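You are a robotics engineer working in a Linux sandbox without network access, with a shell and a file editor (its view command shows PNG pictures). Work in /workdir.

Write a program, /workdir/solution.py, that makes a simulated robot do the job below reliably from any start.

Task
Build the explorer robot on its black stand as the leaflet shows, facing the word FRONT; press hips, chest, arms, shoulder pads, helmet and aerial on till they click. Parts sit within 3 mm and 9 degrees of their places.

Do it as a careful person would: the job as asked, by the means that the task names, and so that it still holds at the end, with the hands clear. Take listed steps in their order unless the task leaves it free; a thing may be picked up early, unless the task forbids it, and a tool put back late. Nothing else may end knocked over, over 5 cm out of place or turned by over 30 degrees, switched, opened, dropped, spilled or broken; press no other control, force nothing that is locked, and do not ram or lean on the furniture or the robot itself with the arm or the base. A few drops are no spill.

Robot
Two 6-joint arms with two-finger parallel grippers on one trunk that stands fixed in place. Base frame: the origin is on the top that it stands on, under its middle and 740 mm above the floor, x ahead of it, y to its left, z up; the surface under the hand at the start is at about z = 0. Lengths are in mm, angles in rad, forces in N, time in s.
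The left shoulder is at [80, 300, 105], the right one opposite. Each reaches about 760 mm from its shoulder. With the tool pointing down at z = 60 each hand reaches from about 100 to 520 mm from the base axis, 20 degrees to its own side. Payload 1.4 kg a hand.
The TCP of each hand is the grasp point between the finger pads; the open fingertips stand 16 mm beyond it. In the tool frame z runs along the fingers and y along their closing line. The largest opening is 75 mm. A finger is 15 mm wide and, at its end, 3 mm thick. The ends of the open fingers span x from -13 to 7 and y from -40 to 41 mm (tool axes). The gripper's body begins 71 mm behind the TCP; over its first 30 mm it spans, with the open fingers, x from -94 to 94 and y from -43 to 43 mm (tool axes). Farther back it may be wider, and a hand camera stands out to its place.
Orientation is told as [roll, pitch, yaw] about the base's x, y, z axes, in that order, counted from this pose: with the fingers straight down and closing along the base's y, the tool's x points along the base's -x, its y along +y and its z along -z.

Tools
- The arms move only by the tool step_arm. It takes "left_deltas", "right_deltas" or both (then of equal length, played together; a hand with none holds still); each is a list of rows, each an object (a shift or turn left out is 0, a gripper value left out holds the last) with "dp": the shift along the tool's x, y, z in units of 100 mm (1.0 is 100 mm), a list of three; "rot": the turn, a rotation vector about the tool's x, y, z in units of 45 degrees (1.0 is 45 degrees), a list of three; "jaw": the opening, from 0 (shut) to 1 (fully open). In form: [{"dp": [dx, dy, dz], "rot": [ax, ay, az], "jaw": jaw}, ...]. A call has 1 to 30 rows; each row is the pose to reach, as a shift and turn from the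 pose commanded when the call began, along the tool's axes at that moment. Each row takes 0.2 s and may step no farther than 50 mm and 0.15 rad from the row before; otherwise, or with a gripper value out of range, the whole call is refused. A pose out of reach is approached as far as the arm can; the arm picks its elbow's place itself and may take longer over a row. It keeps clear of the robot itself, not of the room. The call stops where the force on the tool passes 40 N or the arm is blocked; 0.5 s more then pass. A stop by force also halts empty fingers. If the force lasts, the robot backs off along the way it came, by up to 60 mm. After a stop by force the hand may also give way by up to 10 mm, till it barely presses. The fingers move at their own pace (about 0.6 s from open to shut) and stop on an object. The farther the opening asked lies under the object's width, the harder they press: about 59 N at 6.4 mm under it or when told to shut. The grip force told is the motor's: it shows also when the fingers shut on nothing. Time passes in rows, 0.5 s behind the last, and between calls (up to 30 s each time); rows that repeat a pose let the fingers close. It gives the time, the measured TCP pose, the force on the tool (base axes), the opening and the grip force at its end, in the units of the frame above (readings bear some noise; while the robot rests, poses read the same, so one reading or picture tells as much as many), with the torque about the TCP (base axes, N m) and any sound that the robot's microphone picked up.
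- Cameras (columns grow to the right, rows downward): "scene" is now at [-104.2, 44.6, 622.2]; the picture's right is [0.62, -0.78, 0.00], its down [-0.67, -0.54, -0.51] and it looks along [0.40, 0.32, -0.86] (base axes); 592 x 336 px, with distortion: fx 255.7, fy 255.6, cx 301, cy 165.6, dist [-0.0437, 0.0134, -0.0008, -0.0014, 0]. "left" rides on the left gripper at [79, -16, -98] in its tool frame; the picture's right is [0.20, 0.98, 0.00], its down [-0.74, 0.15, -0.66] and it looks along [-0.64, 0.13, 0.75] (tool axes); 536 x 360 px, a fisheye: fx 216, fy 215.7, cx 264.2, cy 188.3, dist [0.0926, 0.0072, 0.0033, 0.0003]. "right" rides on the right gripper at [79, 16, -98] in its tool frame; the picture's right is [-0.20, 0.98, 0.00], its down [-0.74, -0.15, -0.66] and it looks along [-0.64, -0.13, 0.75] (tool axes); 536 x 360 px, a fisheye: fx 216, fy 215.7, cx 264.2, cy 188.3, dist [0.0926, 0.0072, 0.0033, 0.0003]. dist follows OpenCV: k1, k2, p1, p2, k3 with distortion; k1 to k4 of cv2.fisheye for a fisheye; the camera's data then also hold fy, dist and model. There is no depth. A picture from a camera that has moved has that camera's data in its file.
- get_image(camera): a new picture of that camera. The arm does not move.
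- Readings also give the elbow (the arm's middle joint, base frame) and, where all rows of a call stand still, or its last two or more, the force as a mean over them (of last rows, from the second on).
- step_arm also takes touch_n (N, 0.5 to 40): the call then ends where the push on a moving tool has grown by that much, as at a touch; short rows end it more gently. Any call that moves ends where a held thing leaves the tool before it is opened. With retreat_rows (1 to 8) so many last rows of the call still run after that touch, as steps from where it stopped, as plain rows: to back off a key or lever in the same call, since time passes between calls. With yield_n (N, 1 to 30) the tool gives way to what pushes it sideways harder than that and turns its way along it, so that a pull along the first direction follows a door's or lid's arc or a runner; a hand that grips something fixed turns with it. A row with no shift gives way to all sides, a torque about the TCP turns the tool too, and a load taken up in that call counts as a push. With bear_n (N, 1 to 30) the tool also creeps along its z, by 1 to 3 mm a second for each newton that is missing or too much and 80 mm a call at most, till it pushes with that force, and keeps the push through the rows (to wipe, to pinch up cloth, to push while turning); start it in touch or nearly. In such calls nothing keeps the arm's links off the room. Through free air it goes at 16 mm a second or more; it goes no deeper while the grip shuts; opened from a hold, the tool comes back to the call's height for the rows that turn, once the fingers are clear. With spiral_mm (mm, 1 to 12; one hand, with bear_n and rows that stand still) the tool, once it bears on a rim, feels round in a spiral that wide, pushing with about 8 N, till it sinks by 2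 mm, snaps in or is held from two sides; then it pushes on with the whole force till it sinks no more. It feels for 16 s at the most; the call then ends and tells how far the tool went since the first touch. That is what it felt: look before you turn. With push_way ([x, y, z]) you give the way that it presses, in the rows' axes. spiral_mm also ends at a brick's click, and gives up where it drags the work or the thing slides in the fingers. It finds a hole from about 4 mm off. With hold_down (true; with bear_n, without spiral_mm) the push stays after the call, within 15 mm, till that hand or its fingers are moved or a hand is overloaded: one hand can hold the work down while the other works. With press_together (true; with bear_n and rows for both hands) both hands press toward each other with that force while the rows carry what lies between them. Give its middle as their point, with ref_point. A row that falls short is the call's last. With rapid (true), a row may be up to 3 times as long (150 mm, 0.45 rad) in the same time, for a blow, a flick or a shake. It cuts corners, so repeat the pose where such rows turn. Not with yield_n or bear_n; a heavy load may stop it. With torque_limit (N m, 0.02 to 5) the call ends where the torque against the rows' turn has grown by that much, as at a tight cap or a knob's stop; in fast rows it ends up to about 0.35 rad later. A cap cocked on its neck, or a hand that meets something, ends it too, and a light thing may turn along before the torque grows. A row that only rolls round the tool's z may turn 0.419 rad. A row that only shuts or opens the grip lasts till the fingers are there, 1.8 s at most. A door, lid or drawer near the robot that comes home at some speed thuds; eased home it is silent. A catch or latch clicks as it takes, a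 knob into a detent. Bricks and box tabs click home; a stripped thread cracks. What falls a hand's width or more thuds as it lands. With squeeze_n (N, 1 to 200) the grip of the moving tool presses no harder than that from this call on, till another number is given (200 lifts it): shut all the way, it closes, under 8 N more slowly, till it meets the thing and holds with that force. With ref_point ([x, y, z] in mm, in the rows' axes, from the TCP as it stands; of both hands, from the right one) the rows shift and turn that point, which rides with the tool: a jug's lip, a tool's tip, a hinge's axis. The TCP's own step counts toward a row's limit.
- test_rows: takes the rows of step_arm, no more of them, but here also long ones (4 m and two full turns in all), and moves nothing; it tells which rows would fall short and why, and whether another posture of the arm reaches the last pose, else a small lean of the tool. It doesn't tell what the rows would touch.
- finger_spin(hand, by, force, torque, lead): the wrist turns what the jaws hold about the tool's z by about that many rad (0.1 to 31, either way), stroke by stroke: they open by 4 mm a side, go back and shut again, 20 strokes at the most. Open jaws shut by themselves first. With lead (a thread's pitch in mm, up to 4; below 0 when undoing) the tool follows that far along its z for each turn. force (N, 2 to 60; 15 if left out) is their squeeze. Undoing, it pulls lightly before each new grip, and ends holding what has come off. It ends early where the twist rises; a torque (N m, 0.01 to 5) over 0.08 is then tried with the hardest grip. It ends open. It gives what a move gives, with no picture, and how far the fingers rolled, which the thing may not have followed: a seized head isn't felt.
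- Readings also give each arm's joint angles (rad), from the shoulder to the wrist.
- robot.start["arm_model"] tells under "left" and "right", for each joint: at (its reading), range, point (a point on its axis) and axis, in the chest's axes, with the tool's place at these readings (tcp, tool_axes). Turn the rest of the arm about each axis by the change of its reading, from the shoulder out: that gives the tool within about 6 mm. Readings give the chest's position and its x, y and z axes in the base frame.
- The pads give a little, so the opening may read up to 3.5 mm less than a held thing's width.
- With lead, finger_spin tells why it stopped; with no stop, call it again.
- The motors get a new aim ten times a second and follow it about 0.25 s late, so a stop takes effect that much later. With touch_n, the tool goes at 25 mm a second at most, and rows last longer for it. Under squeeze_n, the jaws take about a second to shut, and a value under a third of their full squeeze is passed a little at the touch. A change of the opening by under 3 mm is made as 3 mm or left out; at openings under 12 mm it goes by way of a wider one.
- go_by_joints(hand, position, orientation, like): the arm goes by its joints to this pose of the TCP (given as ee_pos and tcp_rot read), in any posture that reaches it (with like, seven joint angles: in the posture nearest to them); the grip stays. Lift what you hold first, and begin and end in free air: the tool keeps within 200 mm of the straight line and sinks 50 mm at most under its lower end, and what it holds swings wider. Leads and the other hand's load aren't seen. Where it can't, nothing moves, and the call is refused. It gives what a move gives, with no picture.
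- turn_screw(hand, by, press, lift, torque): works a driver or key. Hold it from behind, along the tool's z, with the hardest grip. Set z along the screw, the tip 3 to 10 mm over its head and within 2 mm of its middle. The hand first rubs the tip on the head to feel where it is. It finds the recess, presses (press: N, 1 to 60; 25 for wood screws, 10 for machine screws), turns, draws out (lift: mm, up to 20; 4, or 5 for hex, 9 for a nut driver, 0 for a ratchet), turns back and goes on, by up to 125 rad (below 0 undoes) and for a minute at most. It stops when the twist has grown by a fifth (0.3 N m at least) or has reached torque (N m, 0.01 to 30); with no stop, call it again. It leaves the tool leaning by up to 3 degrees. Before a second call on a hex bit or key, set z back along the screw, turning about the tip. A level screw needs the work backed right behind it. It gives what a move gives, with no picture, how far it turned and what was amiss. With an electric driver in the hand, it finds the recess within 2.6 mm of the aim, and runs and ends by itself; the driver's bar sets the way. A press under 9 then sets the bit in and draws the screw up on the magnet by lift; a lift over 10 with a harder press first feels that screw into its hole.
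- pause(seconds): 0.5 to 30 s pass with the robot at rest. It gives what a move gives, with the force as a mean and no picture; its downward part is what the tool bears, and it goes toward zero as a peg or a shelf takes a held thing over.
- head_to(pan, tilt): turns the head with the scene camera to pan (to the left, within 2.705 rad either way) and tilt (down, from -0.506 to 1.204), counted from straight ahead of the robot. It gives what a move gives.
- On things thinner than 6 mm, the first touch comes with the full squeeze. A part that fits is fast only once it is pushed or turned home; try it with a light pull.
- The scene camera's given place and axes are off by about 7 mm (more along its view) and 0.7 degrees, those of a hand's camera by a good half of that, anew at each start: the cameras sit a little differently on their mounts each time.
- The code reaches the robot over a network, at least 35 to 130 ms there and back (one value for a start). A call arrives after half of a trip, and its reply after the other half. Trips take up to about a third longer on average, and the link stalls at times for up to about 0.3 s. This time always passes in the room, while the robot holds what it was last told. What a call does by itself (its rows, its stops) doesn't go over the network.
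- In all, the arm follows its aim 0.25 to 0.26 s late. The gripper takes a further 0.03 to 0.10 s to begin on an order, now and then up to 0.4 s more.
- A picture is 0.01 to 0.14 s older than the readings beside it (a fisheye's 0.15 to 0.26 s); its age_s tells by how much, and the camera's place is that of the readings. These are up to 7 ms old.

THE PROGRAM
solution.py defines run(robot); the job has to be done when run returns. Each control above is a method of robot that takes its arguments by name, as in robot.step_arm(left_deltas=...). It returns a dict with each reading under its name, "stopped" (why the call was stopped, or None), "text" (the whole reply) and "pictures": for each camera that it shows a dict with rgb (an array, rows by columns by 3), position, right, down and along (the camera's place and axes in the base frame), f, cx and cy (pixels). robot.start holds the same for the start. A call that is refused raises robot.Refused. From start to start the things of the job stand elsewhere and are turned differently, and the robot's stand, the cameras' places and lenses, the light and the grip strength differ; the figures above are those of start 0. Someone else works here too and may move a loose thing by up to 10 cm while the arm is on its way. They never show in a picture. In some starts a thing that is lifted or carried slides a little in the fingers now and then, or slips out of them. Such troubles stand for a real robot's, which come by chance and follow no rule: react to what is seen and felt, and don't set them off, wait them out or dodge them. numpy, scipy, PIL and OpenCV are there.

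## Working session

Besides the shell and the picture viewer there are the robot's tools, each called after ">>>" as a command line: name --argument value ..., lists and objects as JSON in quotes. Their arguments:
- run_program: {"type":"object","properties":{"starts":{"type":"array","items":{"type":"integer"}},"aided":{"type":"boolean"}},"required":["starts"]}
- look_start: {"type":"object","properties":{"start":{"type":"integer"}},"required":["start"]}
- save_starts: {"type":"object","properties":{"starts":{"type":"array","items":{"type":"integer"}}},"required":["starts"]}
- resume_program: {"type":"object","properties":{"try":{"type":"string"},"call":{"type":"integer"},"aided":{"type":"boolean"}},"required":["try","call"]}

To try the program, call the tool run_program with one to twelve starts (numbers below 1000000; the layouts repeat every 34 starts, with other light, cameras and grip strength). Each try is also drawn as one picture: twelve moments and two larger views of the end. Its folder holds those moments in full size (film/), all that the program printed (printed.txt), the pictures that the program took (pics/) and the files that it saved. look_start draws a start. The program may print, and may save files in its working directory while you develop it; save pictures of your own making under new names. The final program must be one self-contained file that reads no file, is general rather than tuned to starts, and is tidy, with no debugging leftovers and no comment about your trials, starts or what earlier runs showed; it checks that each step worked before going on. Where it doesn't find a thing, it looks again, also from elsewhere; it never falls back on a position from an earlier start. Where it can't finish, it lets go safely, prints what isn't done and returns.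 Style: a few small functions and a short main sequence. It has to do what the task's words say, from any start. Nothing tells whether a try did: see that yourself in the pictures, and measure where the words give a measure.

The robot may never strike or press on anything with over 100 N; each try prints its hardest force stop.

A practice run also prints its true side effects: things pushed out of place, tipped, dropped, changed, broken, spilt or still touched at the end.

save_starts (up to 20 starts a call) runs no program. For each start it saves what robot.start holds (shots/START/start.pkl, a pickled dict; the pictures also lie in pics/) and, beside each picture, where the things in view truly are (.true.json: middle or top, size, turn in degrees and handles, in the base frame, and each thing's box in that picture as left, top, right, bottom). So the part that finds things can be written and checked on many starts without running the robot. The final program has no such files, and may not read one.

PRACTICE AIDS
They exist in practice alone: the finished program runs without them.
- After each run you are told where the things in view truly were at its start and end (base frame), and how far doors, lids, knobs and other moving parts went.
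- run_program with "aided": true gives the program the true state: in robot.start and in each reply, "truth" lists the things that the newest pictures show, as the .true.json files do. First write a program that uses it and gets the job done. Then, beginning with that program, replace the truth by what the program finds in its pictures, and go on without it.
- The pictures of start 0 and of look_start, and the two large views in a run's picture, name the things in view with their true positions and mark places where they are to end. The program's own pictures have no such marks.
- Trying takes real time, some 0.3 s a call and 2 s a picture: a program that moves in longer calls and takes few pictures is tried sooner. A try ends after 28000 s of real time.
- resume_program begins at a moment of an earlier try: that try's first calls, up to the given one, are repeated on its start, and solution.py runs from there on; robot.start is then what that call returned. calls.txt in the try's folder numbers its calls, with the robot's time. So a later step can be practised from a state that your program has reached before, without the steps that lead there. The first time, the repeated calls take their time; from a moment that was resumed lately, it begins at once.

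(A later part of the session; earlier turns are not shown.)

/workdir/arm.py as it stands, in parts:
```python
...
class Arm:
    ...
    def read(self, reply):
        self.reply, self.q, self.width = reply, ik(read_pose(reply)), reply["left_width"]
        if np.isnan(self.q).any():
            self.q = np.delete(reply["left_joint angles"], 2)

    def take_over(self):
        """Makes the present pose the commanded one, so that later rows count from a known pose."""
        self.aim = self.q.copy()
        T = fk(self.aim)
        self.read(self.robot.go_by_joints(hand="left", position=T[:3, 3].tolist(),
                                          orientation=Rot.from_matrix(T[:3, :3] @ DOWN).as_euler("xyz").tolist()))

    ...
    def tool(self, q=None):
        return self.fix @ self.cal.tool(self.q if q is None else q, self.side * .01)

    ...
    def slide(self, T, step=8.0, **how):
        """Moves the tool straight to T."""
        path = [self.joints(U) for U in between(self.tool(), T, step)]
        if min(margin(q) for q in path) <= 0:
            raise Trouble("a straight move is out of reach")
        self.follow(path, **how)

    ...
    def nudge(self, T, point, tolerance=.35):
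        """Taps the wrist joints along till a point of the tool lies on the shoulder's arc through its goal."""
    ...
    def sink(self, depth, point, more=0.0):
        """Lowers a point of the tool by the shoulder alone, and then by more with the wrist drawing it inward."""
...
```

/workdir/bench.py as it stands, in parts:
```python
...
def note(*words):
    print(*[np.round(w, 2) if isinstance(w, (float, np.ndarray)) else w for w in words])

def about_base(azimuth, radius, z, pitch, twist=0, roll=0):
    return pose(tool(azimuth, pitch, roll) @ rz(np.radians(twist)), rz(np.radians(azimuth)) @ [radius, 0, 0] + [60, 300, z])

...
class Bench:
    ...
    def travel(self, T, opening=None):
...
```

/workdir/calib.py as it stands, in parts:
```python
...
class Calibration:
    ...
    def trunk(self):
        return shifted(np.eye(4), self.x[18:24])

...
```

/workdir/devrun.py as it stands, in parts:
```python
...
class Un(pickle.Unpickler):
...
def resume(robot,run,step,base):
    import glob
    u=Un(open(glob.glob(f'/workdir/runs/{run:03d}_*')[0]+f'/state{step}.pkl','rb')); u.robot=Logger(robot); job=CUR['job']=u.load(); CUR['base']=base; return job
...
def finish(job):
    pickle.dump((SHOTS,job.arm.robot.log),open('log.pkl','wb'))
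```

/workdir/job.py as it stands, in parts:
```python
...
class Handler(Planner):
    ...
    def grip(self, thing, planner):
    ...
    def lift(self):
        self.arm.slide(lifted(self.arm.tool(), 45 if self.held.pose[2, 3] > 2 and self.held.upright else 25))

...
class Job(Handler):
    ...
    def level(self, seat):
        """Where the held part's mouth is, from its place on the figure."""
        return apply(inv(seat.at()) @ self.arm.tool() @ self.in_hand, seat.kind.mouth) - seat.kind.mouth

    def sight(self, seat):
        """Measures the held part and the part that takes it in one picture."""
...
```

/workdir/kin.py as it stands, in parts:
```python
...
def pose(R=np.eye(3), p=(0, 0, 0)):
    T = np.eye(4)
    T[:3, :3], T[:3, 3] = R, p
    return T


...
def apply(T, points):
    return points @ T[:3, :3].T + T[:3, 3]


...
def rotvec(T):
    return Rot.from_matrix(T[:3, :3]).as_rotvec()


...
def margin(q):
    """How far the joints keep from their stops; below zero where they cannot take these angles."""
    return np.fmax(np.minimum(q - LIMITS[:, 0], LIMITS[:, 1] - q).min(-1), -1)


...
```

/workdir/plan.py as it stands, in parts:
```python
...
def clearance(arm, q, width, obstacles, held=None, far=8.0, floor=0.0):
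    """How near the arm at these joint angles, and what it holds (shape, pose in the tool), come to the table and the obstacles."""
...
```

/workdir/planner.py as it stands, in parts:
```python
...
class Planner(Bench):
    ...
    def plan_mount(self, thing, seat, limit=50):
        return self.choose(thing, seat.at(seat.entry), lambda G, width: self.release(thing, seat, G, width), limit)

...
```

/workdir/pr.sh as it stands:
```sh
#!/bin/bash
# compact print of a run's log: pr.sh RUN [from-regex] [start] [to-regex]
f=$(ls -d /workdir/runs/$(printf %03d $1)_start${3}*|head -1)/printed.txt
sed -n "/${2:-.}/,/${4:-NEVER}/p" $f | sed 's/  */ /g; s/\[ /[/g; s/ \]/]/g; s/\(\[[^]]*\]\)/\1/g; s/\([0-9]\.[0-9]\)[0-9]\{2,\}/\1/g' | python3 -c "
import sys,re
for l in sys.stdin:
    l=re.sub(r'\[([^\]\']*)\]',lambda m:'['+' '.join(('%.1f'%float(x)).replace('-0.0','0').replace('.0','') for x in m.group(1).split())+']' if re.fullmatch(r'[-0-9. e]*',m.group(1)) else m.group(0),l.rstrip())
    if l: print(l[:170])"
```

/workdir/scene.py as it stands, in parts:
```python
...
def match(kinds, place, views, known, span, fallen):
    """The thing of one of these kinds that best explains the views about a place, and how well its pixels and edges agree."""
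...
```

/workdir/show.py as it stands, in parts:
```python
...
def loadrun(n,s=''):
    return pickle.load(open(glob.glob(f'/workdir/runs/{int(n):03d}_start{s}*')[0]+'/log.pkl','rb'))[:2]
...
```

```bash
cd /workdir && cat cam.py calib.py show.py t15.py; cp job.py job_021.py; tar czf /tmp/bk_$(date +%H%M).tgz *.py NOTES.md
```

```text
from kin import *
GRID = 20.0
class Picture:
    def __init__(self, data):
        self.rgb = data["rgb"].astype(np.float32)
        self.focal = np.array([data["f"], data["fy"]]); self.centre = np.array([data["cx"], data["cy"]])
        self.dist = np.array(data["dist"], float); self.fisheye = data["model"] == "fisheye"
        axes = np.array([data["right"], data["down"], data["along"]], float).T
        u, _, vt = np.linalg.svd(axes)
        self.told = pose(u @ vt, data["position"]); self.pose = self.told.copy()
    tints = own = info = None; blockers = ()
    def shows(self, uv, rim=3):
        return ((uv > rim) & (uv < np.array(self.rgb.shape[1::-1]) - 1 - rim)).all(-1)
    def pixels(self, v):
        k = self.dist
        if self.fisheye:
            r = np.hypot(v[..., 0], v[..., 1]) + 1e-9
            a = np.arctan2(r, v[..., 2]); a2 = a * a
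            n = v[..., :2] * (a * (1 + a2 * (k[0] + a2 * (k[1] + a2 * (k[2] + a2 * k[3])))) / r)[..., None]
        else:
            z = np.maximum(v[..., 2], 1e-3)
            x, y = v[..., 0] / z, v[..., 1] / z; r2 = np.minimum(x * x + y * y, 4)
            g = 1 + r2 * (k[0] + r2 * (k[1] + r2 * k[4]))
            n = np.stack([x * g + 2 * k[2] * x * y + k[3] * (r2 + 2 * x * x), y * g + k[2] * (r2 + 2 * y * y) + 2 * k[3] * x * y], -1)
        return n * self.focal + self.centre
    def project(self, P, T=None):
        T = self.pose if T is None else T
        return self.pixels((P - T[:3, 3]) @ T[:3, :3])
    def rays(self, uv):
        n = (np.asarray(uv, float) - self.centre) / self.focal; k = self.dist
        if self.fisheye:
            d = np.hypot(n[..., 0], n[..., 1]) + 1e-9; a = np.minimum(d, 1.5)
            for _ in range(5):
                a2 = a * a
                a = a - (a * (1 + a2 * (k[0] + a2 * (k[1] + a2 * (k[2] + a2 * k[3])))) - d) / (1 + a2 * (3 * k[0] + a2 * (5 * k[1] + a2 * (7 * k[2] + 9 * a2 * k[3]))))
            return np.concatenate([n * (np.sin(a) / d)[..., None], np.cos(a)[..., None]], -1)
        v = np.concatenate([n, np.ones(n.shape[:-1] + (1,))], -1)
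        for _ in range(8):
            v[..., :2] += (np.asarray(uv) - self.pixels(v)) / self.focal
        return v / np.linalg.norm(v, axis=-1, keepdims=True)
    def on_level(self, uv, z=0.0):
        d = self.rays(uv) @ self.pose[:3, :3].T
        return self.pose[:3, 3] + d * ((z - self.pose[2, 3]) / np.minimum(d[..., 2:], -1e-6))
def sample(im, uv):
    sh = uv.shape[:-1]
    m = np.ascontiguousarray(uv.reshape(-1, 1, 2) if len(sh) != 2 else uv, np.float32)
    return cv2.remap(im, m, None, cv2.INTER_LINEAR, borderMode=cv2.BORDER_REPLICATE).reshape(sh + im.shape[2:])
def matmask(pic):
    L = np.log(cv2.GaussianBlur(pic.rgb, (0, 0), 1.2) + 6)
    gr, bg = L[..., 1] - L[..., 0], L[..., 2] - L[..., 1]
    return ((gr > 0.16) & (bg > -0.45) & (bg < 0.03)).astype(np.uint8)
def ridges(pic):
    """unit rays of points on the grid lines and normals of planes through line and camera"""
    mask = cv2.erode(matmask(pic), np.ones((5, 5), np.uint8))
    g = np.log(cv2.GaussianBlur(pic.rgb @ np.float32([.3, .4, .3]), (0, 0), 1.1) + 6)
    d = lambda im, x, y: cv2.Sobel(im, cv2.CV_32F, x, y, ksize=3) / (8 if x + y == 1 else 4)
    gx, gy, xx, yy, xy = d(g, 1, 0), d(g, 0, 1), d(g, 2, 0), d(g, 0, 2), d(g, 1, 1)
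    a, b = (cv2.GaussianBlur(t, (0, 0), 0.7) for t in ((xx - yy) / 2, xy))
    lam = (xx + yy) / 2 - np.hypot(a, b)
    y, x = np.nonzero((mask > 0) & (lam < -0.004) & (np.hypot(a, b) > -0.3 * lam))
    w = -lam * (lam < 0) * mask
    a2, b2 = (cv2.GaussianBlur(t * w, (0, 0), 2.0)[y, x] for t in (a, b))
    ang = 0.5 * np.arctan2(-b2, -a2); n = np.stack([np.cos(ang), np.sin(ang)], 1)
    t = -(gx[y, x] * n[:, 0] + gy[y, x] * n[:, 1]) / lam[y, x]
    ok = np.abs(t) < 0.55
    uv = (np.stack([x, y], 1) + n * t[:, None])[ok]; n = n[ok]
    r = pic.rays(uv); m = np.cross(r, pic.rays(uv + n[:, ::-1] * [1, -1]))
    return r, m / np.linalg.norm(m, axis=1, keepdims=True), -lam[y, x][ok], uv
def level(R, r, m, w):
    for s in (0.2, 0.12, 0.08, 0.05, 0.05, 0.04, 0.04):
        M = m @ R.T; ax = (np.abs(M[:, 1]) < np.abs(M[:, 0])).astype(int)
        e = M[np.arange(len(M)), ax]; J = np.cross(M, np.eye(3)[ax])
        W = w / (1 + (e / s) ** 2) ** 2 * ((r @ R[2]) < -0.15)
        R = turn(-np.linalg.solve(J.T * W @ J + 1e-3 * np.eye(3), J.T * W @ e)) @ R
    return R
def gridterms(T, r, m):
    D = r @ T[:3, :3].T; M = m @ T[:3, :3].T; i = np.arange(len(r))
    ax = (np.abs(M[:, 0]) < np.abs(M[:, 1])).astype(int)   # coordinate that is constant along the line
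    h = T[2, 3]; s = -h / np.minimum(D[:, 2], -1e-3)
    off = D[i, ax] * s; c = T[ax, 3] + off
    e = (c + GRID / 2) % GRID - GRID / 2
    N = np.eye(3)[ax] * h + np.outer(off, [0, 0, 1]); rho = np.hypot(h, off); N /= rho[:, None]
    k = 216 / s
    res = e * h / rho * k; gap = GRID * h / rho * k
    J = np.hstack([N * k[:, None], np.cross(D, N) * 216])
    ok = (D[:, 2] < -0.1) & (gap > 5) & (np.abs(M[i, 1 - ax]) < 0.2)
    return res, J, gap, ok, c, ax
def gridfit(T, r, m, w, scales=(3, 2, 2, 1.2, 1.2, 0.7, 0.7, 0.5, 0.5)):
    for s in scales:
        res, J, gap, ok, c, ax = gridterms(T, r, m)
        W = w * ok * (gap > 4 * s) / (1 + (res / s) ** 2) ** 2
        H = J.T * W @ J
        T = shifted(T, -np.linalg.solve(H + np.diag([.1] * 3 + [3000] * 3), J.T * W @ res))
    res, J, gap, ok, c, ax = gridterms(T, r, m)
    return T, H, float((w * ok * (np.abs(res) < 0.7)).sum()), float((w*ok).sum())
def gridpose(pic, T, wide=True):
    r, m, w, uv = ridges(pic); w = np.minimum(w / 0.015, 1)
    if len(r) < 100: return None
    R = level(T[:3, :3], r, m, w); best = None
    for tilt in ([0,0,0],[.015,0,0],[-.015,0,0],[0,.015,0],[0,-.015,0]):
        T1 = pose(turn(tilt)@R, T[:3, 3]); res, J, gap, ok, c, ax = gridterms(T1, r, m)
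        ok &= gap > 9
        hs = np.arange(-25, 25.1, 1.0) + T[2, 3]; off = (c - T[ax, 3]) / T[2, 3]
        Z = np.array([np.exp(2j * np.pi / GRID * (T[a, 3] + np.outer(hs, off[ok & (ax == a)]))) @ w[ok & (ax == a)] for a in (0, 1)])
        k = np.abs(Z).sum(0).argmax()
        T1[:3, 3] = [*(T[:2, 3] - np.angle(Z[:, k]) * GRID / 2 / np.pi), hs[k]]
        out = gridfit(T1, r, m, w)
        if best is None or out[2] > best[2]: best = out
    return best
from cam import *

class Calibration:
    """Where an arm's tool and camera truly are, learnt from the mat's grid.

    Unknowns, six of each: joint offsets, joint play, give under gravity, place of the trunk, camera mount."""
    SPREAD = np.array([.035] * 6 + [.003, .001, .001, .002, .001, .001] + [1e-5, .006, .004, .006, .008, 1e-5]
                      + [60, 60, 3, .005, .008, .15] + [4] * 3 + [.005] * 3)

    def __init__(self, mount):
        self.mount0 = mount
        self.x = np.zeros(30); self.x[[13, 15, 16, 22]] = .006, .005, .01, -.017; self.cov = np.diag(self.SPREAD ** 2)
        self.prior = np.diag(self.SPREAD ** -2.0); self.pull = self.prior @ self.x
        self.seen = []

    def terms(self, q, push):
        load = weight_lever(q) / [1, 300, 300, 100, 100, 100]
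        return np.hstack([np.eye(6), np.diag(np.tanh(push / .004)), np.diag(load)])

    def trunk(self):
        return shifted(np.eye(4), self.x[18:24])

    def mount(self):
        return shifted(self.mount0, self.x[24:])

    def tool(self, q, push=np.zeros(6)):
        return self.trunk() @ fk(q + self.terms(q, push) @ self.x[:18])

    def joints(self, T, push=np.zeros(6)):
        q = ik(inv(self.trunk()) @ T)
        return q - self.terms(q, push) @ self.x[:18]

    def camera(self, q, B):
        T, points, axes = chain(q + B @ self.x[:18])
        C = T @ self.mount()
        J = np.zeros((6, 30))
        J[:, :18] = np.vstack([np.cross(axes, C[:3, 3] - points).T, axes.T]) @ B
        J[:, 18:24] = np.eye(6); J[:3, 21:24] = np.cross(np.eye(3), C[:3, 3]).T
        J[:3, 24:27] = J[3:, 27:] = T[:3, :3]
        return self.trunk() @ C, J

    def pin_mount(self, mount):
        """Takes in where the camera sees the point between the fingers."""
        A = np.zeros((3, 30)); A[:, 24:27] = np.eye(3); A[:, 27:] = np.cross(self.mount0[:3, 3], np.eye(3)).T
        self.prior += A.T @ A / .15 ** 2; self.pull += A.T @ A[:, 24:] @ difference(mount, self.mount0) / .15 ** 2
        self.solve()

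    def learn(self, q, push, C, cov):
        self.seen = self.seen[-79:] + [(q, self.terms(q, push), C, np.linalg.inv(cov + NOISE))]
        self.solve()

    def solve(self):
        for _ in range(2):
            H, g = self.prior.copy(), self.pull - self.prior @ self.x
            for q, B, C, W in self.seen:
                model, J = self.camera(q, B)
                e = difference(C, model)
                W = W / (1 + e @ W @ e / 25)
                H += J.T @ W @ J; g += J.T @ W @ e
            self.cov = np.linalg.inv(H); self.x = self.x + self.cov @ g

NOISE = np.diag(np.array([.6] * 3 + [.003] * 3) ** 2)

def grid_pose(pic, C, mat):
    """The camera's pose by the mat's grid, to within whole squares, and its covariance; None where too little of it shows."""
    out = gridpose(pic, inv(mat) @ C)
    if out is None or out[2] < 200 or out[2] < .66 * out[3]:
        return None
    A = np.kron(np.eye(2), mat[:3, :3])
    return mat @ out[0], A @ np.linalg.inv(out[1] + np.diag([.01] * 3 + [100] * 3)) @ A.T * 4

def unwrap(cal, pic, mat):
    """Picks the grid's square by the calibration: the pose, its misfit, and by how much the next square is worse."""
    C, J = cal.camera(pic.q, cal.terms(pic.q, pic.push))
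    T, cov = pic.grid
    W = np.linalg.inv(J @ cal.cov @ J.T + NOISE + cov)
    near = np.rint(mat[:3, :2].T @ (C - T)[:3, 3] / GRID)
    poses = [pose(p=mat[:3, :2] @ (near + [i, j]) * GRID) @ T for i in (-1, 0, 1) for j in (-1, 0, 1)]
    misfit = np.array([difference(U, C) @ W @ difference(U, C) for U in poses])
    return poses[misfit.argmin()], misfit.min(), np.sort(misfit)[1] - misfit.min()

def find_mat(pic, C):
    """A frame on the mat's grid, fixed so that the camera of this picture stands where it is thought to."""
    r, m, w, uv = ridges(pic)
    lines = np.cross(m @ C[:3, :3].T, [0, 0, 1])
    frame = pose(rz(np.angle(np.minimum(w, .015) @ np.exp(4j * np.arctan2(lines[:, 1], lines[:, 0]))) / 4), (0, 0, .3))
    guess = inv(frame) @ C
    T = gridpose(pic, guess)[0]
    return pose(p=C[:3, 3] * [1, 1, 0]) @ pose(rz(-difference(T, guess)[5])) @ pose(p=-(frame @ T)[:3, 3] * [1, 1, 0]) @ frame
from devrun import *
from look import virt
from mont import *
import glob
def loadrun(n,s=''):
    return pickle.load(open(glob.glob(f'/workdir/runs/{int(n):03d}_start{s}*')[0]+'/log.pkl','rb'))[:2]
def overlay(shot,k=2):
    p,things,held,in_hand,idx=shot[:5]
    im=up(p.rgb[:,:,::-1].copy(),k); p=copy.copy(p); p.rgb=p.rgb.astype(np.float32)
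    L=[(ALL[n].shape,T) for n,T in things if n!=held and n in ALL]
    if held: L.append((ALL[held].shape,p.tool@in_hand))
    p.blockers=p.blockers[:1]
    for s,T in L:
        if np.linalg.norm(T[:3,3]-p.pose[:3,3])>330 or not p.shows(p.project(apply(T,s.middle)),-40): continue
        for u in Outline(s,T,p,[o for o in L if o[1] is not T],3).uv: cv2.circle(im,(int((u[0]+.5)*k*8-4),int((u[1]+.5)*k*8-4)),6,(0,255,255),-1,cv2.LINE_AA,3)
    return im
if __name__=='__main__':
    shots,log=loadrun(*sys.argv[1].split(':'))
    ims=[overlay(shots[int(i)])[80:640,236:836] for i in sys.argv[2:]]
    print(len(shots)); mont(ims,min(3,len(ims)))
from show import *
def cmds(log):
    cmd=None; rows=[]
    for i,(n,kw,r) in enumerate(log):
        if n=='go_by_joints': cmd=pose(Rot.from_euler('xyz',kw['orientation']).as_matrix()@DOWN,kw['position'])
        if n=='step_arm' and 'left_deltas' in kw:
            Ts=[cmd@pose(turn(np.array(d['rot'])*np.pi/4),np.array(d['dp'])*100) for d in kw['left_deltas']]; cmd=Ts[-1]
            rows.append((i,[ik(T) for T in Ts],ik(read_pose(r)),r))
    return rows
if __name__=='__main__':
    shots,log=loadrun(*sys.argv[1].split(':')); rows=cmds(log)
    np.set_printoptions(precision=0,suppress=True,linewidth=200); prev=None
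    for i,aims,q,r in rows:
        if int(sys.argv[2])<=i<int(sys.argv[3]): print(i,len(aims),'q4 %.2f'%q[3],'first',(aims[0]-prev)*1000,'moved',(q-prev)*1000,'lag',(aims[-1]-q)*1000,r['left_wrist_force'])
        prev=q
```

```bash
cd /workdir && ./pr.sh 21 '^8 chest' 0 | head -120
```

```text
8 chest (call 254)
 plan 0.8 w 38 lean 36.0
 seen chest 0.14 [-0.2 0.3 0 0 0 0.1]
 gripped -0.9 share 0.26 in hand [-1.7 0.2 2.9 -0.9 -0.4 -0.6]
 S 0.26 0.39 [0 -0.4 -0.5] at [1.7 -3 17.1] rot [-0.6 -0.9 0.1]
 S 0.28 0.39 [0.1 -0.1 -0.2] at [1.9 -0.7 6.3] rot [1.6 -0.1 0.1]
 miss [7.7 0.5 1.3] 4
 S 0.28 0.36 [-0.1 0.1 -0.1] at [1.2 -2.1 6.3] rot [1.2 0.1 0.2]
 miss [7.5 -0.4 0] 6
 engaged [0.7 -1 -6.5] [-0.3 -0.4 -0.5]
 down [1.3 -0.3 1.9] [-0.3 -1.1 2.3] rot [0.1 -0.2 0.1]
 press 32 [6.3 -1.8 -6.4] [2.4 -0.4 21.9] True rot [-0.1 -1.5 -0.5]
 mounted 0.36 [-0.1 0.2 0.2 0.1 -0.1 -0.4]
9 right arm (call 286)
 plan 3.3 w 18 lean 36.0
 seen right arm 0.12 [-0.2 -0.2 0 0 0 0.6]
 gripped -0.9 share 0.26 in hand [-0.8 0.5 -0.2 0.5 -0.4 0.5]
 S 0.24 0.27 [-0.8 0.2 -0.2] at [-1.1 0.6 17.4] rot [-0.4 3.1 0]
 S 0.29 0.24 [0.3 0.5 0.2] at [1.8 -2.2 5.9] rot [1.1 3.6 0.2]
 miss [7.3 -0.2 0.2] 9
 engaged [0 -0.6 -6.1] [-0.2 0.5 -0.8]
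 down [0.1 0.1 2.6] [1.9 0.6 3.9] rot [-0.2 0.7 0.1]
 press 26 [2.7 -0.3 -3.6] [1.8 0 17.6] True rot [-0.1 -0.8 -0.4]
 mounted 0.21 [0 0 -0.6 0.1 0 1.2]
10 left arm (call 314)
 plan -0.2 w 18 lean 24.0
 seen left arm 0.15 [0 -0.6 0 0 0 -0.4]
 gripped -0.6 share 0.27 in hand [-0.5 -0.1 2.2 -0.1 0 -0.3]
 seen left arm 0.06 [-1.1 -0.2 0 0 0 0.2]
 plan 4.0 w 18 lean 40.0
 seen left arm 0.17 [-0.7 0.5 0 0 0 -0.4]
 gripped -0.6 share 0.27 in hand [-4.1 0.3 1.3 -0.3 -0.5 0.4]
 S 0.33 0.33 [0 -0.3 0.4] at [1 -2.1 18.9] rot [-0.7 -4.2 -0.1]
 S 0.33 0.33 [0 -0.1 0.1] at [0.4 -2.8 5.7] rot [1.2 -3.4 0.2]
 miss [6.8 0.1 -0.7] 1
 S 0.35 0.36 [-0.1 0.1 0.1] at [1.8 -2.6 5.4] rot [1.4 -3.9 0]
 miss [7.1 -0.3 0.7] 5
 S 0.34 0.36 [0 -0.1 0.1] at [1.1 -3 5.8] rot [1.2 -3.6 0]
 miss [7.2 -0.3 -0.1] 7
 engaged [0.6 -1.7 -0.1] [-2.5 0.7 3.1]
 coaxed [0 0 0] [0.3 -1.7 0.9] [0 0.1 1.1]
 S 0.33 0.37 [0 0.1 -0.6] at [0.2 -1.2 18.5] rot [-0.2 -4.2 0.1]
 S 0.34 0.37 [0 0.1 0.6] at [0.3 -2.7 3.8] rot [0.7 -3.7 0.2]
 miss [4.8 -0.4 -0.9] 1
 S 0.34 0.39 [0 0 0.1] at [0.6 -2.4 3.8] rot [0.8 -3.8 0.2]
 miss [5 -0.3 -0.4] 5
 engaged [0.2 -1.2 -0.5] [-1.6 1.4 2.1]
 coaxed [0 0 0] [0 -1.3 0.5] [0.3 1.2 0.5]
 S 0.35 0.36 [0.1 -0.1 -0.3] at [0.6 -1.6 18.1] rot [-0.3 -4.2 0.3]
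 S 0.36 0.38 [-0.1 0 0.5] at [1.1 -2.8 2.6] rot [0.7 -3.7 0.5]
 miss [3.4 0.3 -0.9] 1
 S 0.35 0.36 [-0.1 0 0] at [2 -2.4 2.2] rot [0.8 -3.9 0.3]
 miss [3.5 0.2 0.2] 1
 engaged [1 -2.3 -0.7] [-1.7 0.4 3]
 coaxed [0 0 0] [1.1 -2.2 0.5] [-0.9 0.4 0.5]
 S 0.36 0.38 [0 -0.1 -0.7] at [1.5 -1.4 18.6] rot [0.1 -4.2 0.4]
 S 0.36 0.36 [0.1 0.1 0.4] at [-1.2 -2.2 4.1] rot [0.6 -3.1 0.5]
 miss [5 -0.9 -1.4] 1
 S 0.35 0.35 [-0.2 0.3 0.5] at [0 -0.8 3.8] rot [1.1 -3.6 0.3]
 miss [5.3 -0.1 0.3] 8
 engaged [0.3 -0.2 -6.1] [-0.8 -0.1 -0.7]
 down [1.4 0.3 8] [1.8 -1.9 6.4] rot [0.7 -0.2 -0.3]
 press 12 [1.4 0.3 8] [1.8 -1.9 6.4] True rot [0.7 -0.2 -0.3]
 mounted 0.27 [0.4 -0.3 2.3 0.1 0 0.7]
11 shoulder pad (call 417)
 plan 2.4 w 28 lean 36.0
 seen shoulder pad 0.25 [-0.1 0.1 0 0 0 -0.7]
 gripped -1.0 share 0.34 in hand [-1.1 0 1.4 -0.2 -0.3 0]
 S 0.35 0.32 [-0.2 -0.9 -1.1] at [3.5 1.9 18.3] rot [-0.3 -0.7 -0.6]
 S 0.31 0.25 [-0.4 -0.2 0] at [0.4 -2.1 4.5] rot [0.6 0.8 0.2]
 miss [5.4 0.2 -1] 2
 S 0.32 0.26 [0 0 0] at [1.4 -1.6 4.7] rot [0.8 0.4 0.1]
 miss [6 0.1 0.3] 9
 engaged [0 -0.3 -7] [-0.1 0 0.4]
 down [-1.4 -1.1 2.4] [1.2 -1.1 2.5] rot [0.2 0.3 0.5]
 press 32 [2.5 -1.2 -4.9] [1.4 -0.2 19.9] True rot [0 -1 0]
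 mounted 0.49 [0.1 0 1 0 0 -0.6]
12 shoulder pad (call 452)
 plan 5.3 w 28 lean 40.0
 seen shoulder pad 0.21 [0.2 0 0 0 0 0.1]
 gripped -1.0 share 0.24 in hand [0.5 0.1 1.6 -0.5 -0.2 -0.6]
 SLID 0.31 0.39 [-1.6 -1.2 -0.1 -2.6 3 -0.1]
 S 0.39 0.25 [0.2 0.1 0.1] at [1.9 5.3 20.8] rot [1.1 -3.9 -0.1]
 S 0.37 0.37 [0.3 -0.1 -0.1] at [1.4 -3 5.8] rot [1.4 -0.9 0.2]
 miss [7.5 -0.3 0.2] 4
 engaged [1.6 -1.1 -1.2] [-0.7 -0.4 1.2]
 coaxed [0 0 0] [2.5 -0.3 -5.1] [0.2 1.1 0.7]
 down [2.5 0 3.2] [0 -2.2 3.2] rot [0.4 -0.6 -0.3]
 press 44 [12.7 -1.4 -12.6] [-0.2 -2 34.8] True rot [-1.4 -3.5 -1.2]
 mounted 0.29 [0 0.1 3 -0.1 0 1.4]
step 13: the shoulder pad is not home
found 23 missing []
 plan 3.8 w 28 lean 44.55
 seen shoulder pad 0.27 [-0.5 -1.8 -0.2 -0.9 0.7 -1]
 gripped -1.0 share 0.37 in hand [-2.1 -0.1 -0.8 -0.4 0.9 -0.4]
 down [0.6 0.5 2.3] [1.5 -1 2.3] rot [0.3 -0.5 -0.6]
 press 12 [0.6 0.5 2.3] [1.5 -1 2.3] True rot [0.3 -0.5 -0.6]
 mounted 0.26 [0.2 -0.1 3.2 0 0 1.6]
step 13: the shoulder pad is not home
found 23 missing []
 plan 3.8 w 28 lean 48.42
 seen shoulder pad 0.33 [-0.2 -1.1 -0.2 -0.7 0.1 -1.3]
 gripped -1.0 share 0.4 in hand [-0.8 0.1 -1 -2.1 1.8 -0.6]
 down [1.2 -0.8 1.9] [0.7 -1.7 2.6] rot [0.3 -0.9 0.1]
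 press 12 [1.2 -0.8 1.9] [0.7 -1.7 2.6] True rot [0.3 -0.9 0.1]
 mounted 0.35 [0.4 -0.2 2.9 0 0.1 2.1]
step 13: the shoulder pad is not home
found 23 missing []
 plan 4.1 w 28 lean 46.46
 seen shoulder pad 0.27 [-0.5 -1.2 -0.1 -0.1 -0.4 -1.4]
 gripped -1.0 share 0.36 in hand [-1.1 0 -0.6 -1 0.1 -0.8]
 down [1.1 -0.7 2.2] [0.5 -1.4 2.6] rot [0.7 -0.7 0]
 press 12 [1.1 -0.7 2.2] [0.5 -1.4 2.6] True rot [0.7 -0.7 0]
 mounted 0.36 [0.4 -0.3 3.1 0 0.1 0.9]
step 13: the shoulder pad is not home
found 23 missing []
 plan 3.8 w 28 lean 48.02
 seen shoulder pad 0.32 [-0.2 -0.7 -0.3 0 0.3 -0.3]
 gripped -1.0 share 0.37 in hand [-0.6 0 1.4 0.4 1.9 0.5]
 down [0.7 1 1.8] [1.7 -0.3 3] rot [0.1 -0.7 -0.8]
```

```bash
cd /workdir && cat > t34.py <<'E'
from t15 import *
# all sounds with context
for s in sys.argv[2:]:
    shots,log=loadrun(sys.argv[1],s)
    for i,(n,kw,r) in enumerate(log):
        if r.get('heard'): print(s,i,r['heard'],np.round(r['left_wrist_force'],1),'|',[l for l in r['text'].split('\n') if 'eard' in l or 'ound' in l][:2])
E
python3 t34.py 21 0 2 3 4; sed -n '/TRUE\|true/,$p' runs/021_start0/printed.txt | head -5; ls runs/021_start0
```

```text
0 199 snap [ 3.8  0.7 23.4] | ['heard: snap']
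0 281 snap [ 2.4 -0.4 21.9] | ['heard: snap']
0 309 snap, pop [ 1.8  0.  17.6] | ['heard: snap, pop']
0 310 snap [-0.1 -0.8  2.9] | ['heard: snap']
0 447 snap [ 1.4 -0.2 19.9] | ['heard: snap']
0 481 snap, pop, snap [-0.2 -2.  34.8] | ['heard: snap, pop, snap']
2 227 snap [ 3.8  0.  23. ] | ['heard: snap']
2 304 snap [ 2.6 -0.8 20. ] | ['heard: snap']
2 354 snap, pop [ 0.   0.8 17.9] | ['heard: snap, pop']
2 356 snap [-0.8  0.2 -0.9] | ['heard: snap']
2 442 snap [ 1.5 -0.1 18.1] | ['heard: snap']
3 252 snap [ 3.4  0.6 24.2] | ['heard: snap']
3 335 snap [ 1.4  0.2 23.1] | ['heard: snap']
3 358 snap [ 2.4 -0.3 16.4] | ['heard: snap']
4 297 snap [ 4.5 -1.3 23.9] | ['heard: snap']
4 461 snap [ 1.3  0.9 19.8] | ['heard: snap']
calls.txt
film
film.png
log.pkl
pics
printed.txt
solution.py
state0.pkl
state1.pkl
state10.pkl
state11.pkl
state12.pkl
state2.pkl
state3.pkl
state4.pkl
state5.pkl
state6.pkl
state7.pkl
state8.pkl
state9.pkl
```

```bash
cd /workdir && cat > t35.py <<'E'
import re,sys,glob,numpy as np
num=lambda s:[np.array(list(map(float,m.split()))) for m in re.findall(r'\[([-0-9. e]+)\]',s)]
for run in sys.argv[1:]:
  for f in sorted(glob.glob(f'runs/{int(run):03d}_*/printed.txt')):
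    step=None;S=None
    for l in open(f):
        m=re.match(r'(\d+) ([a-z ]+) \(call',l)
        if m: step=m.group(1)+' '+m.group(2)
        if l.startswith('  S '): S=num(l)
        if l.startswith('    miss'): M=num(l)[0]
        if l.startswith('  engaged') and int(step.split()[0])>=6:
            e=num(l); print(f[5:15],step.ljust(16),'hover',S[1].round(1),'miss',M.round(1),'->',e[0].round(1),'OK' if e[0][2]<-4 else 'FAIL')
E
python3 t35.py 20 21 | sort -k2,2n -s | cut -c1-130
```

```text
Traceback (most recent call last):
  File "/workdir/t35.py", line 12, in <module>
    e=num(l); print(f[5:15],step.ljust(16),'hover',S[1].round(1),'miss',M.round(1),'->',e[0].round(1),'OK' if e[0][2]<-4 else 'FAIL')
                                                   ~^^^
TypeError: 'NoneType' object is not subscriptable
```

```bash
cd /workdir && python3 t35.py 21 | sort -k2,2n -s | cut -c1-130;  ./pr.sh 21 '^8 chest' 4 '^9 ' | head -70
```

```text
021_start0 6 hips           hover [ 0.5 -0.7  3.2] miss [4.2 0.1 0. ] -> [-0.3 -0.2 -6.7] OK
021_start2 6 hips           hover [ 0.3 -0.6  4.4] miss [ 5.4  0.3 -0.2] -> [ 0.3 -0.1 -5.1] OK
021_start3 6 hips           hover [ 0.5 -1.3  4.3] miss [ 5.4 -0.4 -0.3] -> [ 0.  -0.1 -4.5] OK
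021_start4 6 hips           hover [ 1.7 -0.1  5. ] miss [6.2 0.1 1.5] -> [ 0.  -0.  -7.2] OK
021_start0 7 waist          hover [ 0.9 -1.8  5.9] miss [ 7.  -0.1 -0.2] -> [ 1.  -0.6 -7.3] OK
021_start2 7 waist          hover [ 1.3 -1.8  6.3] miss [ 7.5 -0.2  0.2] -> [ 1.4 -0.5 -2.3] FAIL
021_start2 7 waist          hover [ 1.2 -1.5  5.7] miss [ 7.  -0.   0.3] -> [ 1.2  0.1 -2.4] FAIL
021_start3 7 waist          hover [ 0.2 -1.7  4.6] miss [ 5.5  0.  -0.8] -> [ 0.7 -0.9 -7.3] OK
021_start4 7 waist          hover [ 0.6 -1.8  4.5] miss [ 5.6 -0.3 -0.4] -> [ 0.2 -1.1 -7.8] OK
021_start0 8 chest          hover [ 1.2 -2.1  6.3] miss [ 7.5 -0.4 -0. ] -> [ 0.6 -1.  -6.5] OK
021_start2 8 chest          hover [ 1.3 -1.2  5.3] miss [6.6 0.1 0.5] -> [ 1.2 -0.8 -6. ] OK
021_start3 8 chest          hover [ 2.8 -3.7  6.9] miss [ 9.  -2.5  0.7] -> [ 1.4 -0.4 -8.4] OK
021_start4 8 chest          hover [ 1.8 -1.5  5.1] miss [ 6.6 -0.4  0.9] -> [ 3.1 -4.5 -0.2] FAIL
021_start4 8 chest          hover [ 0.6 -2.   5.6] miss [ 6.6 -0.1 -0.5] -> [-0.5 -1.8 -0.4] FAIL
021_start4 8 chest          hover [ 2.6 -3.1  5.4] miss [ 6.8 -0.5  0.3] -> [ 2.2 -3.  -0.2] FAIL
021_start4 8 chest          hover [-0.1 -0.1  5.4] miss [6.6 0.1 0.3] -> [-0.4  0.5 -0.5] FAIL
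021_start4 8 chest          hover [ 2.5 -0.4  5.2] miss [ 6.5 -0.2  0.4] -> [ 2.2  0.2 -9.4] OK
021_start0 9 right arm      hover [ 1.8 -2.2  5.9] miss [ 7.3 -0.2  0.2] -> [ 0.  -0.6 -6.1] OK
021_start2 9 right arm      hover [ 1.9 -1.8  5.4] miss [ 6.8 -0.2  0.5] -> [ 0.2 -0.6 -6.1] OK
021_start3 9 right arm      hover [ 1.  -1.6  3.5] miss [ 4.6 -0.1 -0.2] -> [-0.3 -0.2 -7.6] OK
021_start0 10 left arm      hover [ 1.1 -3.   5.8] miss [ 7.2 -0.3 -0.1] -> [ 0.6 -1.7 -0.1] FAIL
021_start0 10 left arm      hover [ 0.6 -2.4  3.8] miss [ 5.  -0.3 -0.4] -> [ 0.2 -1.2 -0.4] FAIL
021_start0 10 left arm      hover [ 2.  -2.4  2.2] miss [3.4 0.2 0.2] -> [ 1.  -2.3 -0.6] FAIL
021_start0 10 left arm      hover [ 0.  -0.8  3.8] miss [ 5.3 -0.1  0.3] -> [ 0.3 -0.2 -6.1] OK
021_start2 10 left arm      hover [ 1.  -2.3  5.3] miss [6.6 0.1 0. ] -> [ 1.  -0.  -7.4] OK
021_start0 11 shoulder pad  hover [ 1.4 -1.6  4.7] miss [6.  0.1 0.3] -> [ 0.  -0.3 -7. ] OK
021_start2 11 shoulder pad  hover [ 2.3 -1.9  6.5] miss [ 8.1 -0.1  0.8] -> [ 0.6 -0.6 -1.8] FAIL
021_start0 12 shoulder pad  hover [ 1.4 -3.   5.8] miss [ 7.5 -0.3  0.2] -> [ 1.6 -1.1 -1.2] FAIL
8 chest (call 318)
 pinch chest 1.73 tilt -0.06 tip z 16.53 50.84 60.0 by 98.0
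found 23 missing []
 plan 0.7 w 38 lean 36.0
 seen chest 0.17 [-0.3 -0.1 0 0 0 0.3]
 gripped -0.8 share 0.17 in hand [-2.9 0 0 -1 -0.3 -1.5]
 S 0.16 0.31 [0 0.1 0.7] at [0.4 -0.5 16.1] rot [-0.7 -0.9 -0.2]
 SLID 0.14 0.18 [-0.5 -0.4 -0.3 -1.1 1.2 0]
 S 0.18 0.38 [0.1 0.1 -0.3] at [3.6 -0.4 4.5] rot [1.2 -2.1 -0.4]
 miss [6.4 -0.6 3] 5
 S 0.17 0.38 [-0.1 -0.1 -0.1] at [0.7 -2.4 5.4] rot [0.7 -1.2 -0.1]
 miss [6.6 -0.6 -0.6] 9
 S 0.17 0.37 [0.1 0 0.1] at [1.8 -1.5 5.1] rot [0.9 -1.6 -0.2]
 miss [6.5 -0.4 0.9] 9
 engaged [3.1 -4.5 -0.2] [-1.1 0.4 1.8]
 coaxed [0 0 0] [2.6 -4.7 0.7] [-0.2 0.3 -0.2]
 S 0.18 0.31 [0.1 0 -0.1] at [4 -4.7 16.2] rot [-1.4 -3 -0.1]
 S 0.17 0.4 [0 0 -0.2] at [0.6 -2 5.6] rot [1.3 -0.2 0.1]
 miss [6.6 -0.1 -0.5] 5
 engaged [-0.5 -1.8 -0.4] [-2.6 -0.3 1.8]
 coaxed [0 0 0] [-0.2 -1.6 0.2] [-1 0.4 -0.2]
 S 0.18 0.3 [0 0.1 0.2] at [0.6 -1.9 15.3] rot [-0.4 -1.2 0.2]
 S 0.17 0.4 [0 0 -0.4] at [3 -2.4 5.3] rot [1.5 -0.5 -0.1]
 miss [6.7 -0.1 1] 2
 S 0.14 0.39 [0.1 -0.1 -0.1] at [2.6 -3.1 5.5] rot [1.3 -0.4 0]
 miss [6.8 -0.5 0.3] 9
 engaged [2.2 -3 -0.2] [-2.2 0.2 1.6]
 coaxed [0 0 0] [2.4 -2.9 0.4] [-0.8 0 -0.5]
 S 0.15 0.34 [-0.1 -0.1 0.2] at [3.1 -4.1 15.8] rot [-0.8 -1.5 0.1]
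 S 0.15 0.37 [0.1 0.1 0.1] at [-0.1 -0.1 5.4] rot [1.4 -0.1 0.2]
 miss [6.6 0.1 0.3] 6
 engaged [-0.4 0.5 -0.5] [-1.5 0.3 2.2]
 coaxed [0 0 0] [0.4 1.1 0.4] [-0.1 -0.1 -0.3]
 S 0.14 0.32 [-0.1 -0.3 0.1] at [0.5 -1.1 15.6] rot [-0.6 -1 0.2]
 S 0.16 0.36 [0 0.2 0] at [3.7 0.8 4.8] rot [1.4 -0.7 -0.1]
 miss [6.4 0.1 2] 5
 S 0.16 0.38 [0.1 0.1 -0.1] at [2.5 -0.3 5.2] rot [1.2 -0.5 0.1]
 miss [6.5 -0.2 0.4] 6
 engaged [2.2 0.2 -9.4] [-1.6 1 -1.8]
 down [2.8 1.3 1.5] [1 -1.6 2.3] rot [0.5 -0.7 0]
 press 32 [6.8 -2.2 -7.2] [1.3 0.9 19.8] True rot [-0.3 -1.8 -0.4]
 mounted 0.25 [0.2 0 -0.1 0.1 -0.1 -1.3]
9 right arm (call 466)
```

```bash
cd /workdir && grep -l spiral *.py runs/*/solution.py runs/*/calls.txt 2>/dev/null | head; cat solution.py; head -20 runs/021_start0/calls.txt; grep -n "stopped\|reach" -i runs/021_start2/printed.txt | head -5
```

```text
import sys; sys.path.insert(0,'/workdir')
from devrun import *
def run(robot): drive(robot)
1 0.8 s go_by_joints
2 1.9 s step_arm
3 3.3 s step_arm
4 3.4 s get_image
5 5.1 s step_arm
6 5.2 s get_image
7 6.7 s step_arm
8 6.8 s get_image
9 9.2 s step_arm
10 9.2 s get_image
11 10.8 s step_arm
12 10.8 s get_image
13 13.0 s step_arm
14 13.1 s get_image
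15 15.5 s step_arm
16 15.5 s get_image
17 17.3 s step_arm
18 17.3 s get_image
19 19.1 s step_arm
20 19.2 s get_image
187:step 13: a pose was out of reach
191:step 13: a pose was out of reach
195:step 13: a pose was out of reach
199:step 13: a pose was out of reach
203:step 13: a pose was out of reach
```

```bash
cd /workdir && cat > solution.py <<'E'
import sys; sys.path.insert(0,'/workdir')
from devrun import *
def spiral(job,seat,mm,bear):
    arm=job.arm
    r=arm.robot.step_arm(left_deltas=[{"dp":[0,0,0]}]*3,bear_n=bear,spiral_mm=mm,push_way=(-arm.tool()[2,:3]).tolist())
    t0=arm.reply['t']; arm.read(r)
    print('   SPIRAL dt %.1f'%(r['t']-t0),r['stopped'],[l for l in r['text'].split('\n') if ':' not in l[:22]][:3])
    note('    ->',job.level(seat)-[0,0,seat.entry],np.array(r['left_wrist_force']),r.get('heard'))
    arm.take_over()
def mapping(job):
    arm=job.arm
    for az in (-60,-20,20):
      for lean in (0,15,30,45):
        for z in (10,):
            res=[]
            for r in range(250,90,-10):
                T=about_base(az,r,z,lean); q=ik(T)
                if margin(q)<=0: res.append('x'); continue
                D=inv(fk(arm.aim))@T
                try:
                    t=arm.robot.test_rows(left_deltas=[{"dp":(D[:3,3]/100).tolist(),"rot":(rotvec(D)*4/np.pi).tolist()}])['text']
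                except Exception as e: t='refused '+str(e)
                gap=clearance(arm,q,OPEN,[(BODY,arm.cal.trunk())],far=99,floor=99)
                res.append('%s%d'%('B' if 'body' in t else 'S' if 'short' in t else '.',gap))
                if az==-60 and lean==45 and r in (250,160): print(t[:300])
            print(az,lean,z,' '.join(res))
def run(robot):
    job=resume(robot,21,8,254); arm=job.arm
    try:
        mapping(job)
        seat=job.seat(); thing=job.all(CHEST)[0]
        job.grip(thing,lambda: job.plan_mount(thing,seat)); job.lift()
        job.travel(seat.at(seat.entry + 20) @ seat.kind.lean @ inv(job.in_hand))
        for error,mm in (((3,0,0),4),((0,3,0),4),((-3,0,0),4),((0,-3,0),4)):
            job.sight(seat); point=apply(job.in_hand,seat.kind.mouth)
            goal=seat.at(seat.entry+4)@pose(p=error)@inv(job.in_hand)
            arm.slide(goal,5); job.sight(seat); arm.nudge(goal,point,.6); job.sight(seat)
            arm.sink(job.level(seat)[2]-seat.entry+1,point)
            note('  before',error,job.level(seat)-[0,0,seat.entry],np.array(arm.reply['left_wrist_force']))
            spiral(job,seat,mm,5); job.sight(seat)
            arm.slide(seat.at(seat.entry+18)@inv(job.in_hand),5)
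    except Exception: traceback.print_exc(file=sys.stdout)
    finish(job); print(' '*1500)
E
```

```text
(no output)
```

>>> resume_program --try "021_start0" --call 254 --aided true

```text
start 0: the program ran to its end; ended at 546 s after 185 calls; force stops 0; side effects: none; picture: runs/022_start0/film.png
truly, at the start (base frame, mm): purple boot middle [432.0, 398.0, 8.0], turned -150.0 degrees; white shin middle [371.0, 360.0, 22.0], turned -132.0 degrees; grey thigh middle [486.0, 357.0, 18.0], turned 178.0 degrees; purple boot middle [256.0, 282.0, 8.0], turned -158.0 degrees; white shin middle [322.0, 179.0, 22.0], turned -136.0 degrees; grey thigh middle [411.0, 103.0, 18.0], turned -113.0 degrees; black waist middle [532.0, 445.0, 8.0], turned -150.0 degrees; blue air tank middle [335.0, 97.0, 23.0], turned -137.0 degrees; blue air tank middle [266.0, 46.0, 23.0], turned -163.0 degrees; grey backpack middle [200.0, 112.0, 11.0], turned -136.0 degrees; flag middle [236.0, -78.0, 47.0], turned -135.0 degrees; yellow lantern middle [202.0, -21.0, 33.0], turned -135.0 degrees; white hip block middle [426.0, 515.0, 25.0], turned -114.0 degrees; purple chest middle [637.0, 381.0, 29.0], turned -147.0 degrees; white arm middle [512.0, 569.0, 38.0], turned -129.0 degrees; white arm middle [96.0, 132.0, 38.0], turned -163.0 degrees
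truly, at the end (base frame, mm): purple boot middle [441.0, 268.0, 24.0], turned -135.0 degrees; white shin middle [445.0, 263.0, 54.0], turned -135.0 degrees; grey thigh middle [446.0, 263.0, 94.0], turned 45.0 degrees; purple boot middle [411.0, 238.0, 24.0], turned -135.0 degrees; white shin middle [416.0, 234.0, 54.0], turned -135.0 degrees; grey thigh middle [416.0, 233.0, 94.0], turned -137.0 degrees; black waist middle [431.0, 248.0, 140.0], turned -135.0 degrees; blue air tank middle [335.0, 97.0, 23.0], turned -137.0 degrees; blue air tank middle [266.0, 46.0, 23.0], turned -163.0 degrees; grey backpack middle [200.0, 112.0, 11.0], turned -136.0 degrees; flag middle [236.0, -78.0, 47.0], turned -135.0 degrees; yellow lantern middle [202.0, -21.0, 33.0], turned -135.0 degrees; white hip block middle [430.0, 249.0, 137.0], turned -135.0 degrees; purple chest middle [293.0, 382.0, 29.0], turned 124.0 degrees; white arm middle [512.0, 569.0, 38.0], turned -129.0 degrees; white arm middle [96.0, 132.0, 38.0], turned -163.0 degrees
45 .38 .30 .23 .21 .18 .9 .0 B-10 B-19 B-28 B-33 B-38 B-42
20 15 10 .42 .35 .27 .22 .19 .14 .4 B-5 B-15 B-24 B-32 B-39 B-42 B-44 B-46 B-49
20 30 10 .36 .27 .20 .16 .7 .-1 .-11 B-20 B-29 B-36 B-42 B-45 B-50 B-50 B-49 B-49
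20 45 10 .32 .24 .17 .11 .2 .-7 .-17 B-26 B-34 B-42 B-50 B-50 B-50 x x x
  plan 1.0701437 w 38 lean 36.0
  gone? chest 4113.25
  gone? aerial 230.76
  gone? right arm 1587.67
  seen chest -0.01 [-11.53   8.28  -0.     0.    -0.    12.26]
Traceback (most recent call last):
  File "solution.py", line 32, in run
    job.grip(thing,lambda: job.plan_mount(thing,seat)); job.lift()
    ~~~~~~~~^^^^^^^^^^^^^^^^^^^^^^^^^^^^^^^^^^^^^^^^^^
  File "/workdir/job.py", line 30, in grip
    arm, plan = self.arm, self.approach(thing, planner)
                          ~~~~~~~~~~~~~^^^^^^^^^^^^^^^^
  File "/workdir/job.py", line 24, in approach
    raise Trouble(f"the {thing.kind.name} or a part near it is not where it was")
arm.Trouble: the chest or a part near it is not where it was
```

```bash
cd /workdir && head -14 runs/022_start0/printed.txt | cut -c1-200; python3 - <<'E'
s=open('devrun.py').read()
s=s.replace("""    import glob
    u=Un(open(glob.glob(f'/workdir/runs/{run:03d}_*')[0]+f'/state{step}.pkl','rb'));""","""    start=os.getcwd().split('_')[-1]
    u=Un(open(f'/workdir/runs/{run:03d}_{start}/state{step}.pkl','rb'));""")
open('devrun.py','w').write(s)
s=open('solution.py').read()
s=s.replace("        mapping(job)\n","")
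open('solution.py','w').write(s)
E
grep -n "state{step}" devrun.py
```

```text
-60 0 10 .74 .67 .59 .52 .44 .24 .17 B11 B7 B-1 B-10 B-20 B-29 B-34 B-39 B-42
-60 15 10 .46 .38 .32 .24 B16 B8 B3 B-6 B-15 B-25 B-33 B-39 B-42 B-44 B-46 B-49
-60 30 10 B37 B30 B20 B11 B6 B-2 B-11 B-21 B-30 B-37 B-42 B-46 B-50 B-50 B-49 B-49
left hand would fall short: row 1 (row 1: the arm would meet the robot's body; short by 62.0 mm and 0.349 rad; no clear posture reaches the last pose from here; it does with the tool turned by [-0.087
left hand would fall short: row 1 (row 1: the arm would meet the robot's body; short by 131.0 mm and 0.733 rad; no clear posture reaches the last pose from here; it does with the tool turned by [-0.17
-60 45 10 B7 B6 B6 B5 B1 B-8 B-17 B-26 B-35 B-42 B-50 B-50 B-50 x x x
-20 0 10 .60 .53 .45 .38 .31 .23 .17 .13 .8 B0 B-10 B-20 B-28 B-34 B-39 B-42
-20 15 10 .44 .35 .27 .20 .15 .12 B3 B-5 B-15 B-24 B-32 B-39 B-42 B-44 B-46 B-49
-20 30 10 .36 .27 .18 .13 .7 B-2 B-11 B-21 B-29 B-37 B-42 B-46 B-50 B-50 B-49 B-49
-20 45 10 .31 .24 .16 .9 .1 .-7 B-17 B-26 B-35 B-42 B-50 B-50 B-50 x x x
20 0 10 .60 .52 .45 .38 .30 .23 .21 .18 .9 .0 B-10 B-19 B-28 B-33 B-38 B-42
20 15 10 .42 .35 .27 .22 .19 .14 .4 B-5 B-15 B-24 B-32 B-39 B-42 B-44 B-46 B-49
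20 30 10 .36 .27 .20 .16 .7 .-1 .-11 B-20 B-29 B-36 B-42 B-45 B-50 B-50 B-49 B-49
20 45 10 .32 .24 .17 .11 .2 .-7 .-17 B-26 B-34 B-42 B-50 B-50 B-50 x x x
44:    Pk(open(f'state{step}.pkl','wb')).dump(job); print('%d %s (call %d)'%(step,STEPS[step][0].name,len(job.arm.robot.log)+CUR.get('base',0)))
47:    u=Un(open(f'/workdir/runs/{run:03d}_{start}/state{step}.pkl','rb')); u.robot=Logger(robot); job=CUR['job']=u.load(); CUR['base']=base; return job
```

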